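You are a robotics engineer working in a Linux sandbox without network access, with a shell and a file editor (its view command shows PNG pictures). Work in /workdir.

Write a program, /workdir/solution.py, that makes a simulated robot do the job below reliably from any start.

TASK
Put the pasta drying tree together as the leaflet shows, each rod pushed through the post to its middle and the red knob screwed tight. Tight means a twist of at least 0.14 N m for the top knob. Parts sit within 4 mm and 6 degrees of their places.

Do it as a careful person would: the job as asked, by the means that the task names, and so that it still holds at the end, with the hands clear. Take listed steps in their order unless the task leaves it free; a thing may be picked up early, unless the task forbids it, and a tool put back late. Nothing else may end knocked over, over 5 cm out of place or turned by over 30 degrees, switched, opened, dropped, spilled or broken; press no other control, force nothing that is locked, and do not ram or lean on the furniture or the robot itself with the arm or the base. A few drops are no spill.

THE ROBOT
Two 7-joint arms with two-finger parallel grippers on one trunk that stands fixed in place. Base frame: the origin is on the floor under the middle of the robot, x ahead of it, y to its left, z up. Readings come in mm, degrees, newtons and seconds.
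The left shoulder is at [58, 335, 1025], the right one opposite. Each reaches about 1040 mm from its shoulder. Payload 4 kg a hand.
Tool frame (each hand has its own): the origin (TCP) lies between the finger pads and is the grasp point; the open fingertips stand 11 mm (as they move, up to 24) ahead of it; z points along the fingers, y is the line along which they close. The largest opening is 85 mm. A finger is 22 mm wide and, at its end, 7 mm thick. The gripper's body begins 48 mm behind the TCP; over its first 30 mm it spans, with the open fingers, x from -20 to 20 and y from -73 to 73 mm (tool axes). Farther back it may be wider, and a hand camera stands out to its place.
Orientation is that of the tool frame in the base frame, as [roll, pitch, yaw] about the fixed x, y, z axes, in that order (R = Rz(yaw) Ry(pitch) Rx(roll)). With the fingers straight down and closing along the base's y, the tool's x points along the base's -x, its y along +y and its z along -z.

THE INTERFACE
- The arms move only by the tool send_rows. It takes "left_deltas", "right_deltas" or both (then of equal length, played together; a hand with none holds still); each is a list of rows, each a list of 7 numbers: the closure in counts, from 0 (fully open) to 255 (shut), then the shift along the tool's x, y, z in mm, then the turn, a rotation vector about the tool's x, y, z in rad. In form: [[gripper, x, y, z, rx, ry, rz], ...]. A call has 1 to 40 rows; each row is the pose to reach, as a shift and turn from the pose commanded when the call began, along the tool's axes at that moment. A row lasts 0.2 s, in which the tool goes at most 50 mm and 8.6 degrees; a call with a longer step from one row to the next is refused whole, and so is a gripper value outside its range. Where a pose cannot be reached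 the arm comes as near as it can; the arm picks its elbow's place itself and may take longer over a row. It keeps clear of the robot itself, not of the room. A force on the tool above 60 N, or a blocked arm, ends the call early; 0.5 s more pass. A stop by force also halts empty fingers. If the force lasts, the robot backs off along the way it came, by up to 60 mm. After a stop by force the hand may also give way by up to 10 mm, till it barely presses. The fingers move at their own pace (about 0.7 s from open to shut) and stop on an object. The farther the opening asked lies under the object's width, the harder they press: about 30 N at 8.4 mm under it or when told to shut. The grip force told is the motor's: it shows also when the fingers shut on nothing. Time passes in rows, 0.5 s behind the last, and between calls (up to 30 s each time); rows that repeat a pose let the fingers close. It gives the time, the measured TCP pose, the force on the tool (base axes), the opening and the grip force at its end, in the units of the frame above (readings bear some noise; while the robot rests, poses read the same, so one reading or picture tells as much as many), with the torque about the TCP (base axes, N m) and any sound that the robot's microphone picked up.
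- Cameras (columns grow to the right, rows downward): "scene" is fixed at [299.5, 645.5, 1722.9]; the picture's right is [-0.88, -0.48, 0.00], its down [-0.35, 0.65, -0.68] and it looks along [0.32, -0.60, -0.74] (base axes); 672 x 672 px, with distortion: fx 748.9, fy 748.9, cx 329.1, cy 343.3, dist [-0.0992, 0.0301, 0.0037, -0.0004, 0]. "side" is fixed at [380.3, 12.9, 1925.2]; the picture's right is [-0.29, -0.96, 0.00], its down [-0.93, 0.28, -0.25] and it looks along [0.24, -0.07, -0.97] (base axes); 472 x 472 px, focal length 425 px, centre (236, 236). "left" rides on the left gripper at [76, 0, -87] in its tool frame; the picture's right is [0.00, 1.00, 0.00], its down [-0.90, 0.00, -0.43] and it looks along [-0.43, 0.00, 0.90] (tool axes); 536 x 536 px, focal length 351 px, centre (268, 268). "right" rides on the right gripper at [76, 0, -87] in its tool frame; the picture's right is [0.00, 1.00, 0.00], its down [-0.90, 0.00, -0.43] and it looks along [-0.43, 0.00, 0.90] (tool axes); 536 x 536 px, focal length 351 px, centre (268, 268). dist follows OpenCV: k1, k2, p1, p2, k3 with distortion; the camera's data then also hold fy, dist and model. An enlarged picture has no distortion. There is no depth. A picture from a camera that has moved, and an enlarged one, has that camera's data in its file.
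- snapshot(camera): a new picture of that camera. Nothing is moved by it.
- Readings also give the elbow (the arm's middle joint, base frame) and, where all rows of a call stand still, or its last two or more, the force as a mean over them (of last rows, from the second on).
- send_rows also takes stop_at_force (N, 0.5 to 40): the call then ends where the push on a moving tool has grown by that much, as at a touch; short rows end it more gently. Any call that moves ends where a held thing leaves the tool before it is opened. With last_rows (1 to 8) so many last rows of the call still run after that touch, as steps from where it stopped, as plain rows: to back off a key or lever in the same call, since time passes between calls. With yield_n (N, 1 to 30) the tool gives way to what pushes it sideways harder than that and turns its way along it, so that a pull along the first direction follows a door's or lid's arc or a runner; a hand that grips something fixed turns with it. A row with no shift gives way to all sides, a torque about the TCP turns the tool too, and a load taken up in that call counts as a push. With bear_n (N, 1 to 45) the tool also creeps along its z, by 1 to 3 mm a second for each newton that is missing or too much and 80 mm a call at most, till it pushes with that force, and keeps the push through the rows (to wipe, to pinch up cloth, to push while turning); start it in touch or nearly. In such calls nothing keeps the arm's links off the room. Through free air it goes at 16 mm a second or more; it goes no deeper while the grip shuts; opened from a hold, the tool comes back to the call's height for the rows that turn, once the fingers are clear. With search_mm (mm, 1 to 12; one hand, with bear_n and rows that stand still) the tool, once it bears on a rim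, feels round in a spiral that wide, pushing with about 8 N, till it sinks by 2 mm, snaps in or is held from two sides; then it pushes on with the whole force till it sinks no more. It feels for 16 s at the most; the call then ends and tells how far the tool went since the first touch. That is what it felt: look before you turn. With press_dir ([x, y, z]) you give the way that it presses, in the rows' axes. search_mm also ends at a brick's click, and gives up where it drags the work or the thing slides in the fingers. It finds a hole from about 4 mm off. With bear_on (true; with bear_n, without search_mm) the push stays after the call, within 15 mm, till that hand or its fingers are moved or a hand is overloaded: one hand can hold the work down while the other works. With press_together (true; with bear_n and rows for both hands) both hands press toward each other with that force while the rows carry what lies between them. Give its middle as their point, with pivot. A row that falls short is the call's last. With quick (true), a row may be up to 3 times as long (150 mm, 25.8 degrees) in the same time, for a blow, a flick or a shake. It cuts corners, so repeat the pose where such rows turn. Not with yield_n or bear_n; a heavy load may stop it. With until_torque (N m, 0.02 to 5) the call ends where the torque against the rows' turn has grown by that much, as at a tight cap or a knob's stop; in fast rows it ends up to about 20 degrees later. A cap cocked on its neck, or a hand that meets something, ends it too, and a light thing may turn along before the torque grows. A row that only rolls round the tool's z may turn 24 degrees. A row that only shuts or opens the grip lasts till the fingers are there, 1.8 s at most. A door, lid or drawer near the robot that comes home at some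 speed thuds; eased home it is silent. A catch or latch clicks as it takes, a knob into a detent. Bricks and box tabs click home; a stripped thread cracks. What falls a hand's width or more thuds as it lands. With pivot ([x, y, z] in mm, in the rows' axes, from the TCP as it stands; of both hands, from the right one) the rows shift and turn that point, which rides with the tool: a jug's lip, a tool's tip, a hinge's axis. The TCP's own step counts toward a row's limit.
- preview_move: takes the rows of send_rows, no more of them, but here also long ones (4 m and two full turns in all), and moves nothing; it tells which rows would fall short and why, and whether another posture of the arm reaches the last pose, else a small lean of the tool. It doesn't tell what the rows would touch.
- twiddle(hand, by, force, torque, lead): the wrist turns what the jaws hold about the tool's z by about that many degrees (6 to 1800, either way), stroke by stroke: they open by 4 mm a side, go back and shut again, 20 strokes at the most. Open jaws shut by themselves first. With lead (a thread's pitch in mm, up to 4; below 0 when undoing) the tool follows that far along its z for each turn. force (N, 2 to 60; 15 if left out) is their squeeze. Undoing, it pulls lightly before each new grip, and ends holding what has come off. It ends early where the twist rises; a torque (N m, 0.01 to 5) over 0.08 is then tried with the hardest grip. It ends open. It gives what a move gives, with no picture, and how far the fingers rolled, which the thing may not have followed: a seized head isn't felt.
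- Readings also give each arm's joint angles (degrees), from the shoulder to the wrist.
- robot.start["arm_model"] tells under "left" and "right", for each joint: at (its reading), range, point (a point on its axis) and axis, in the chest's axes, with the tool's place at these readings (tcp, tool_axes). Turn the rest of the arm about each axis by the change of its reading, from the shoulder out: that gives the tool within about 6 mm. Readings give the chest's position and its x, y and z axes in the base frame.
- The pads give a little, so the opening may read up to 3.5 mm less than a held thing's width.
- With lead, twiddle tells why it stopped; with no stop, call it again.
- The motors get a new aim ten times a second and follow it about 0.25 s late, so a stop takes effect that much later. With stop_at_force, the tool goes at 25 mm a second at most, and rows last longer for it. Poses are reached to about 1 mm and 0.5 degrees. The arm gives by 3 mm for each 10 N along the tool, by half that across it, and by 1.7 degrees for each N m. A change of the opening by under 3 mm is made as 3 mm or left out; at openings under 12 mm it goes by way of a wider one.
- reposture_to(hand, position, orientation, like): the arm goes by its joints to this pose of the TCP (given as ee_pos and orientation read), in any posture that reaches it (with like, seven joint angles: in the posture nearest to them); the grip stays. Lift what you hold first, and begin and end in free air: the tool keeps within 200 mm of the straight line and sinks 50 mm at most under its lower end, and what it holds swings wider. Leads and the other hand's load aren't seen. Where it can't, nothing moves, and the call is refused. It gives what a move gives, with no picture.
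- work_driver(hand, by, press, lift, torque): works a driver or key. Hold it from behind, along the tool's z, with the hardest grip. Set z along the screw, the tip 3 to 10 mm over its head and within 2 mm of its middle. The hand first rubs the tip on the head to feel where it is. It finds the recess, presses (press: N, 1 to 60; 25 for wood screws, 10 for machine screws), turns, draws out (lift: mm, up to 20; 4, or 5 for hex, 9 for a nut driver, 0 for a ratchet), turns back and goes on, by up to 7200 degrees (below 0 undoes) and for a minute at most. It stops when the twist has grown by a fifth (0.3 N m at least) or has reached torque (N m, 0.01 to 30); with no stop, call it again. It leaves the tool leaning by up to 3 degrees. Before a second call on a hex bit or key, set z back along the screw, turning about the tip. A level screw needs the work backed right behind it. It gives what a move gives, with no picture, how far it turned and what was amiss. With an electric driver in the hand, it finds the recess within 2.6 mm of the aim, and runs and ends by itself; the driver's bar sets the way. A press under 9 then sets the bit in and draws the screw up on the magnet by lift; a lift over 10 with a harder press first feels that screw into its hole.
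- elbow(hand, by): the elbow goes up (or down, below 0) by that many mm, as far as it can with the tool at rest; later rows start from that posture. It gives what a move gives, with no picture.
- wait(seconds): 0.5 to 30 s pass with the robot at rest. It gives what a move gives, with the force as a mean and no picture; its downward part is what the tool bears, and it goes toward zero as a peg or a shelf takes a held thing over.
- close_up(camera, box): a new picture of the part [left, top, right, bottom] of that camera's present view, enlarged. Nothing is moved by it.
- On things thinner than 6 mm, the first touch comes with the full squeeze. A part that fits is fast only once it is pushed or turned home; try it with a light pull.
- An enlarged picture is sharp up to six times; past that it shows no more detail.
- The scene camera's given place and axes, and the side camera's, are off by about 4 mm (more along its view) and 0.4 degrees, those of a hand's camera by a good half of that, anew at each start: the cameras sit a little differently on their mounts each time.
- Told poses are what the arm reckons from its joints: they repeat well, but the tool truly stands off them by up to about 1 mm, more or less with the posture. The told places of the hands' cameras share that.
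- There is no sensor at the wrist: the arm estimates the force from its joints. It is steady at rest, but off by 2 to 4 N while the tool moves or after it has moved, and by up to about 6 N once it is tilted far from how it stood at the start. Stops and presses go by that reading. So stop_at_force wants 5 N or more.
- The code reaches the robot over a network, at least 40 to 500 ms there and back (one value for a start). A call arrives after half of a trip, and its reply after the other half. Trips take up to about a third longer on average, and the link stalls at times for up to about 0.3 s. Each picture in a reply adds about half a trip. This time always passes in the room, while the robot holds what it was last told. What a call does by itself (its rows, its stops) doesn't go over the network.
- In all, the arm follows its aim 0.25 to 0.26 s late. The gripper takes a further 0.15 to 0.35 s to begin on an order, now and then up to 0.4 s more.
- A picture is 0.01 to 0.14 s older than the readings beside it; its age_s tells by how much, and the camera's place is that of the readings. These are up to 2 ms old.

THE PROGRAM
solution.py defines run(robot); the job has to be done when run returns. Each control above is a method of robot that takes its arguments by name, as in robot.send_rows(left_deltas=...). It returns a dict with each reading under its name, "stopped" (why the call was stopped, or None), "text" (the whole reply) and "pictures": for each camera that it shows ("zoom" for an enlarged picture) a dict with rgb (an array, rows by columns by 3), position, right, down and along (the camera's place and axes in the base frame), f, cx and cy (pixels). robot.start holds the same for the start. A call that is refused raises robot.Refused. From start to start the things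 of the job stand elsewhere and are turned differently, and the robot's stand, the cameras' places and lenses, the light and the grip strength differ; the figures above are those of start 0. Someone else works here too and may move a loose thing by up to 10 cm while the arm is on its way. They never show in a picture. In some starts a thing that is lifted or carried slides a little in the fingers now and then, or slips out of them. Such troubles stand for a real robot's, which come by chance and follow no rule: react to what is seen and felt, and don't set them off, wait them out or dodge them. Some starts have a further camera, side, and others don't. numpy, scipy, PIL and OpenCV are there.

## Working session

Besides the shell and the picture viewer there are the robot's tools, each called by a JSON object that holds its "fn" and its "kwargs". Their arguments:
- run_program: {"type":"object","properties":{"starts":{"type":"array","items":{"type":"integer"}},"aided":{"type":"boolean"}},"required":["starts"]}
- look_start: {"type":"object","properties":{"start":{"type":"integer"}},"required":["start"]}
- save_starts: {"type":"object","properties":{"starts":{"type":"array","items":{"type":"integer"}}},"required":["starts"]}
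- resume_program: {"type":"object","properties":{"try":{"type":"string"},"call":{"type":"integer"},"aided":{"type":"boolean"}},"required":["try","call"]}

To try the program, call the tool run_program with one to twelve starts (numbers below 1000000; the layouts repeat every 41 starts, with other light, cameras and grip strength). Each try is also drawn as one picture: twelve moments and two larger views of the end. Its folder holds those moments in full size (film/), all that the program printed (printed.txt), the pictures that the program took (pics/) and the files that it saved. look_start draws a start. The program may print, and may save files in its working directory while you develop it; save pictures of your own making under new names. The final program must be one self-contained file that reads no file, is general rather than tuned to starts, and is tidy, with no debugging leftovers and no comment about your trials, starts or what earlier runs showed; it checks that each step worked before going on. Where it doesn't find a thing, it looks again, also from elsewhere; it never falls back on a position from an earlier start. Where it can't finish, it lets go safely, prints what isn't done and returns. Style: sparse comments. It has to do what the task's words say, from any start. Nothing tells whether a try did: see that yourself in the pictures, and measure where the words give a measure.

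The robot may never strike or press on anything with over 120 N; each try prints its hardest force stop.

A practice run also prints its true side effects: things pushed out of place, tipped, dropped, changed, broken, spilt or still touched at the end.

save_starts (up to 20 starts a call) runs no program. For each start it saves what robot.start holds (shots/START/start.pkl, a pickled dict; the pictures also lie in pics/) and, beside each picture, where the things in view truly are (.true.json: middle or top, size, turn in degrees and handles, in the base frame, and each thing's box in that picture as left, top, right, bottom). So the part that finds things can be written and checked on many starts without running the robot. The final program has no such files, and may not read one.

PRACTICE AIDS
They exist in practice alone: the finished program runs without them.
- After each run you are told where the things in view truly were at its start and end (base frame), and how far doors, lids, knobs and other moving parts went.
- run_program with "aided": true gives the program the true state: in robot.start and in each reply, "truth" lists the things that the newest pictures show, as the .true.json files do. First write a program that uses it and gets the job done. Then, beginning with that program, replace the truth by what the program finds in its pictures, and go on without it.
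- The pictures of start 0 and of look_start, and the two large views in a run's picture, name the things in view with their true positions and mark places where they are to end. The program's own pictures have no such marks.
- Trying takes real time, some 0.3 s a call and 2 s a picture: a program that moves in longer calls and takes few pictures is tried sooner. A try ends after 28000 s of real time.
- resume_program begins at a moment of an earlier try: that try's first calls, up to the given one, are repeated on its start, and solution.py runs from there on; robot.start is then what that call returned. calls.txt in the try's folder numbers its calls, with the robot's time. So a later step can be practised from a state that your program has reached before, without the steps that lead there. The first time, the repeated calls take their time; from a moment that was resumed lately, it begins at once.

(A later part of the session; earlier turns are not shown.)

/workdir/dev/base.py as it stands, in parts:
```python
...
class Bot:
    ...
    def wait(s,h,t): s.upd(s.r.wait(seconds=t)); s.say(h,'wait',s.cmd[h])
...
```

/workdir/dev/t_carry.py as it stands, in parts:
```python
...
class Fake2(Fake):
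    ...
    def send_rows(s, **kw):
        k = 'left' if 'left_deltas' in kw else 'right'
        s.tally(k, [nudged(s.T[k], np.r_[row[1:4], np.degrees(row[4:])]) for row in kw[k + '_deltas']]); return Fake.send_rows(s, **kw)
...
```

```bash
cd /workdir; cmp solution.py dev/clean_047.py && echo "backup is identical"; cat > solution.py <<'E'
def run(robot):
    print('\n'.join(l for l in robot.start['text'].split('\n') if not l.startswith(('right', 'chest'))))
    r = robot.wait(seconds=1)
    print('at rest', r['left_ee_pos'], r['left_wrist_force'], r['left_ft_torque'])
    robot.snapshot(camera='left')
    r = robot.send_rows(left_deltas=[[int(255 - 3 * r['left_finger_gap']), 0, 0, -15, 0, 0, 0]] * 3)
    print('drawn back', r['left_ee_pos'], r['left_wrist_force'], r['left_ft_torque'])
E
```

```text
backup is identical
```

{"fn": "resume_program", "kwargs": {"try": "049_start295", "call": 73}}

```text
start 295: the program ran to its end; ended at 165 s after 3 calls; force stops 0; side effects: none; picture: runs/050_start295/film.png
truly, at the start (base frame, mm): marble foot middle [664.0, -14.0, 755.0], turned -89.0 degrees; drilled post middle [696.0, 140.0, 766.0], turned -93.0 degrees; drying rod middle [707.0, 342.0, 769.0], turned -93.0 degrees; drying rod middle [704.0, 297.0, 769.0], turned -93.0 degrees; drying rod middle [702.0, 252.0, 769.0], turned -93.0 degrees; drying rod middle [699.0, 208.0, 769.0], turned -93.0 degrees; drying rod middle [682.0, -408.0, 769.0], turned -90.0 degrees; drying rod middle [681.0, -363.0, 769.0], turned -90.0 degrees; drying rod middle [681.0, -318.0, 769.0], turned -90.0 degrees; drying rod middle [681.0, -273.0, 769.0], turned -90.0 degrees; top knob middle [728.0, -154.0, 760.0], turned -141.0 degrees; rod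 board middle [681.0, -303.0, 755.0], turned -90.0 degrees
truly, at the end (base frame, mm): marble foot middle [664.0, -14.0, 755.0], turned -89.0 degrees; drilled post middle [721.0, 156.0, 766.0], turned -94.0 degrees; drying rod middle [707.0, 342.0, 769.0], turned -93.0 degrees; drying rod middle [704.0, 297.0, 769.0], turned -93.0 degrees; drying rod middle [702.0, 252.0, 769.0], turned -93.0 degrees; drying rod middle [699.0, 208.0, 769.0], turned -93.0 degrees; drying rod middle [682.0, -408.0, 769.0], turned -90.0 degrees; drying rod middle [681.0, -363.0, 769.0], turned -90.0 degrees; drying rod middle [681.0, -318.0, 769.0], turned -90.0 degrees; drying rod middle [681.0, -273.0, 769.0], turned -90.0 degrees; top knob middle [728.0, -154.0, 760.0], turned -141.0 degrees; post board middle [701.0, 237.0, 755.0], turned -93.0 degrees; rod board middle [681.0, -303.0, 755.0], turned -90.0 degrees; leaflet middle [1050.0, -108.0, 873.0], turned -90.0 degrees
time: 161.3
left_ee_pos: [681.0, 141.6, 801.4]
left_orientation: [-179.8, 0.0, -3.2]
left_wrist_force: [-0.2, 0.2, 0.0]
left_ft_torque: [0.25, -0.04, 0.11]
left_finger_gap: 58.3
left_finger_force: 0.5
left_joint angles: [11.6, 60.4, -13.5, 54.3, 13.0, 66.7, -20.4]
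left_elbow: [419.1, 262.0, 1234.2]
left joints allow a turn about the tool's z of: [210.0, -180.0]
stopped in row 6 (left hand): the force on the tool changed by as much as was asked; the commanded pose now lies on the row's line, as far along as the tool got
at rest [680.8, 141.8, 801.5] [-0.6, 0.2, -0.1] [0.25, -0.06, 0.11]
drawn back [680.3, 141.9, 816.1] [-0.5, 0.1, -1.4] [-0.11, -0.13, -0.09]
```

```bash
cd /workdir; cp solution.py dev/probe.txt; cp dev/clean_047.py solution.py; cmp solution.py runs/049_start295/solution.py && echo restored; ls -d runs/05*; ls runs/050*/pics | tail
```

```text
restored
runs/050_start295
095_left.json
095_left.png
```

```bash
cd /workdir; cmp solution.py runs/049_start295/solution.py && cmp solution.py runs/047_start39/solution.py && echo "solution.py = tested version"; grep -nE "open\(|pickle|truth|imwrite|debug|TODO|start [0-9]|\.load" solution.py; grep -nE "^(import|from) " solution.py; grep -n "#" solution.py | grep -v -- "-----" | cut -c1-150; grep -n "print(" solution.py
ls runs/049_start296/film | tr '\n' ' '
python3 - <<'E'
from PIL import Image, ImageDraw
import glob
ds=sorted(glob.glob('runs/04[789]_start*'))
W=Image.new('RGB',(4*400,3*400))
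for i,d in enumerate(ds):
    im=Image.open(d+'/film.png').convert('RGB').crop((120,600,520,1000))
    ImageDraw.Draw(im).text((4,4),d[5:],fill='cyan')
    W.paste(im,(i%4*400,i//4*400))
W.save('/tmp/ends.png')
E
```

```text
solution.py = tested version
2:import itertools
3:import warnings
4:from collections import namedtuple
5:from contextlib import suppress
6:from functools import partial
8:import cv2
9:import numpy as np
10:from scipy.spatial.transform import Rotation
16:# Sizes in mm. A part's frame has z along its axis: the foot's and a board's lie in their top faces,
17:# the post's and the knob's in their lower ends, a rod's in its middle.
188:# How a hand holds a part that stands upright: at what height, pitched how far, how deep between the pads
189:# and how far off the part's axis.
297:        # From above, the knob can hide the post; its top rods still show where it is.
1466:    # Looking round
1604:    # Handling
1717:    # The steps
1955:            # The readings are rough: the weaker they are, the more of them have to bear the twist out.
2032:                print(f'{name}: {trouble}')
2038:                print(trouble)
2039:            print('Not done:', ', '.join(name for name, _ in steps[n:]))
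2041:    print('The tree is put together.')
00_0s.png 01_43s.png 02_70s.png 03_130s.png 04_191s.png 05_241s.png 06_336s.png 07_419s.png 08_578s.png 09_794s.png 10_880s.png 11_1012s.png 
```

View /tmp/ends.png

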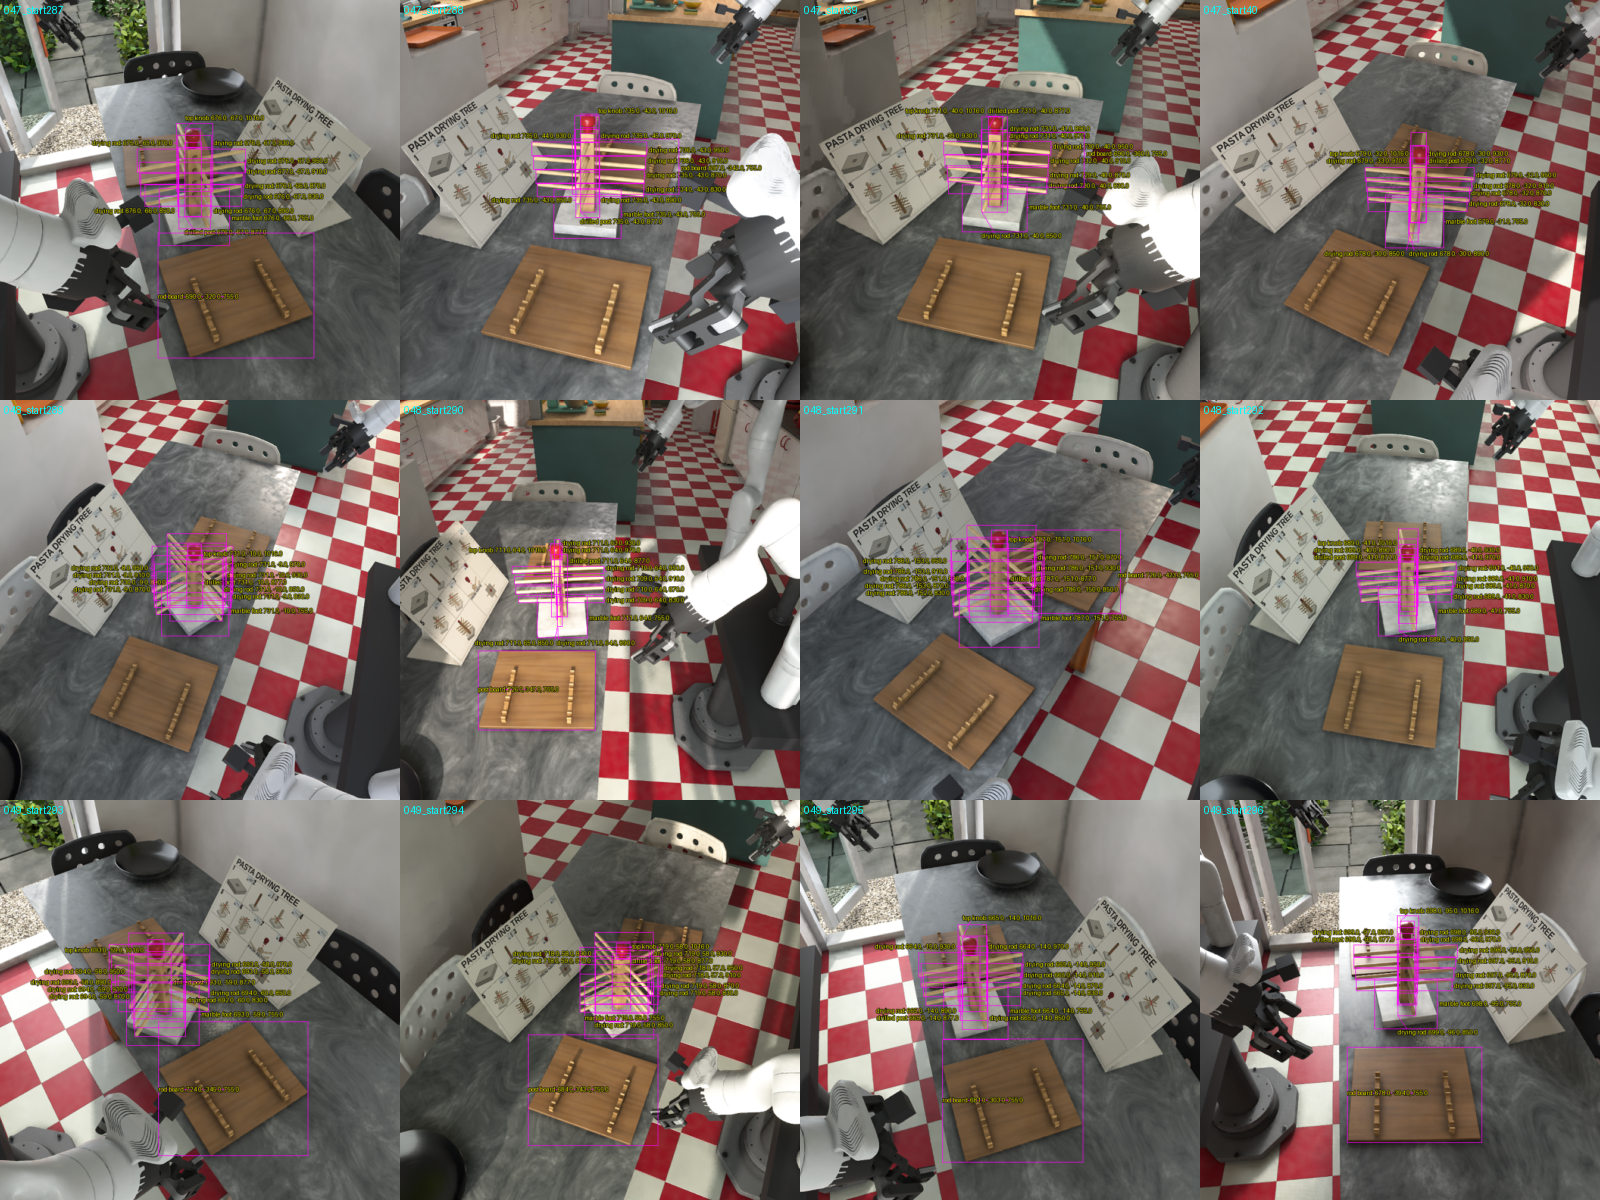

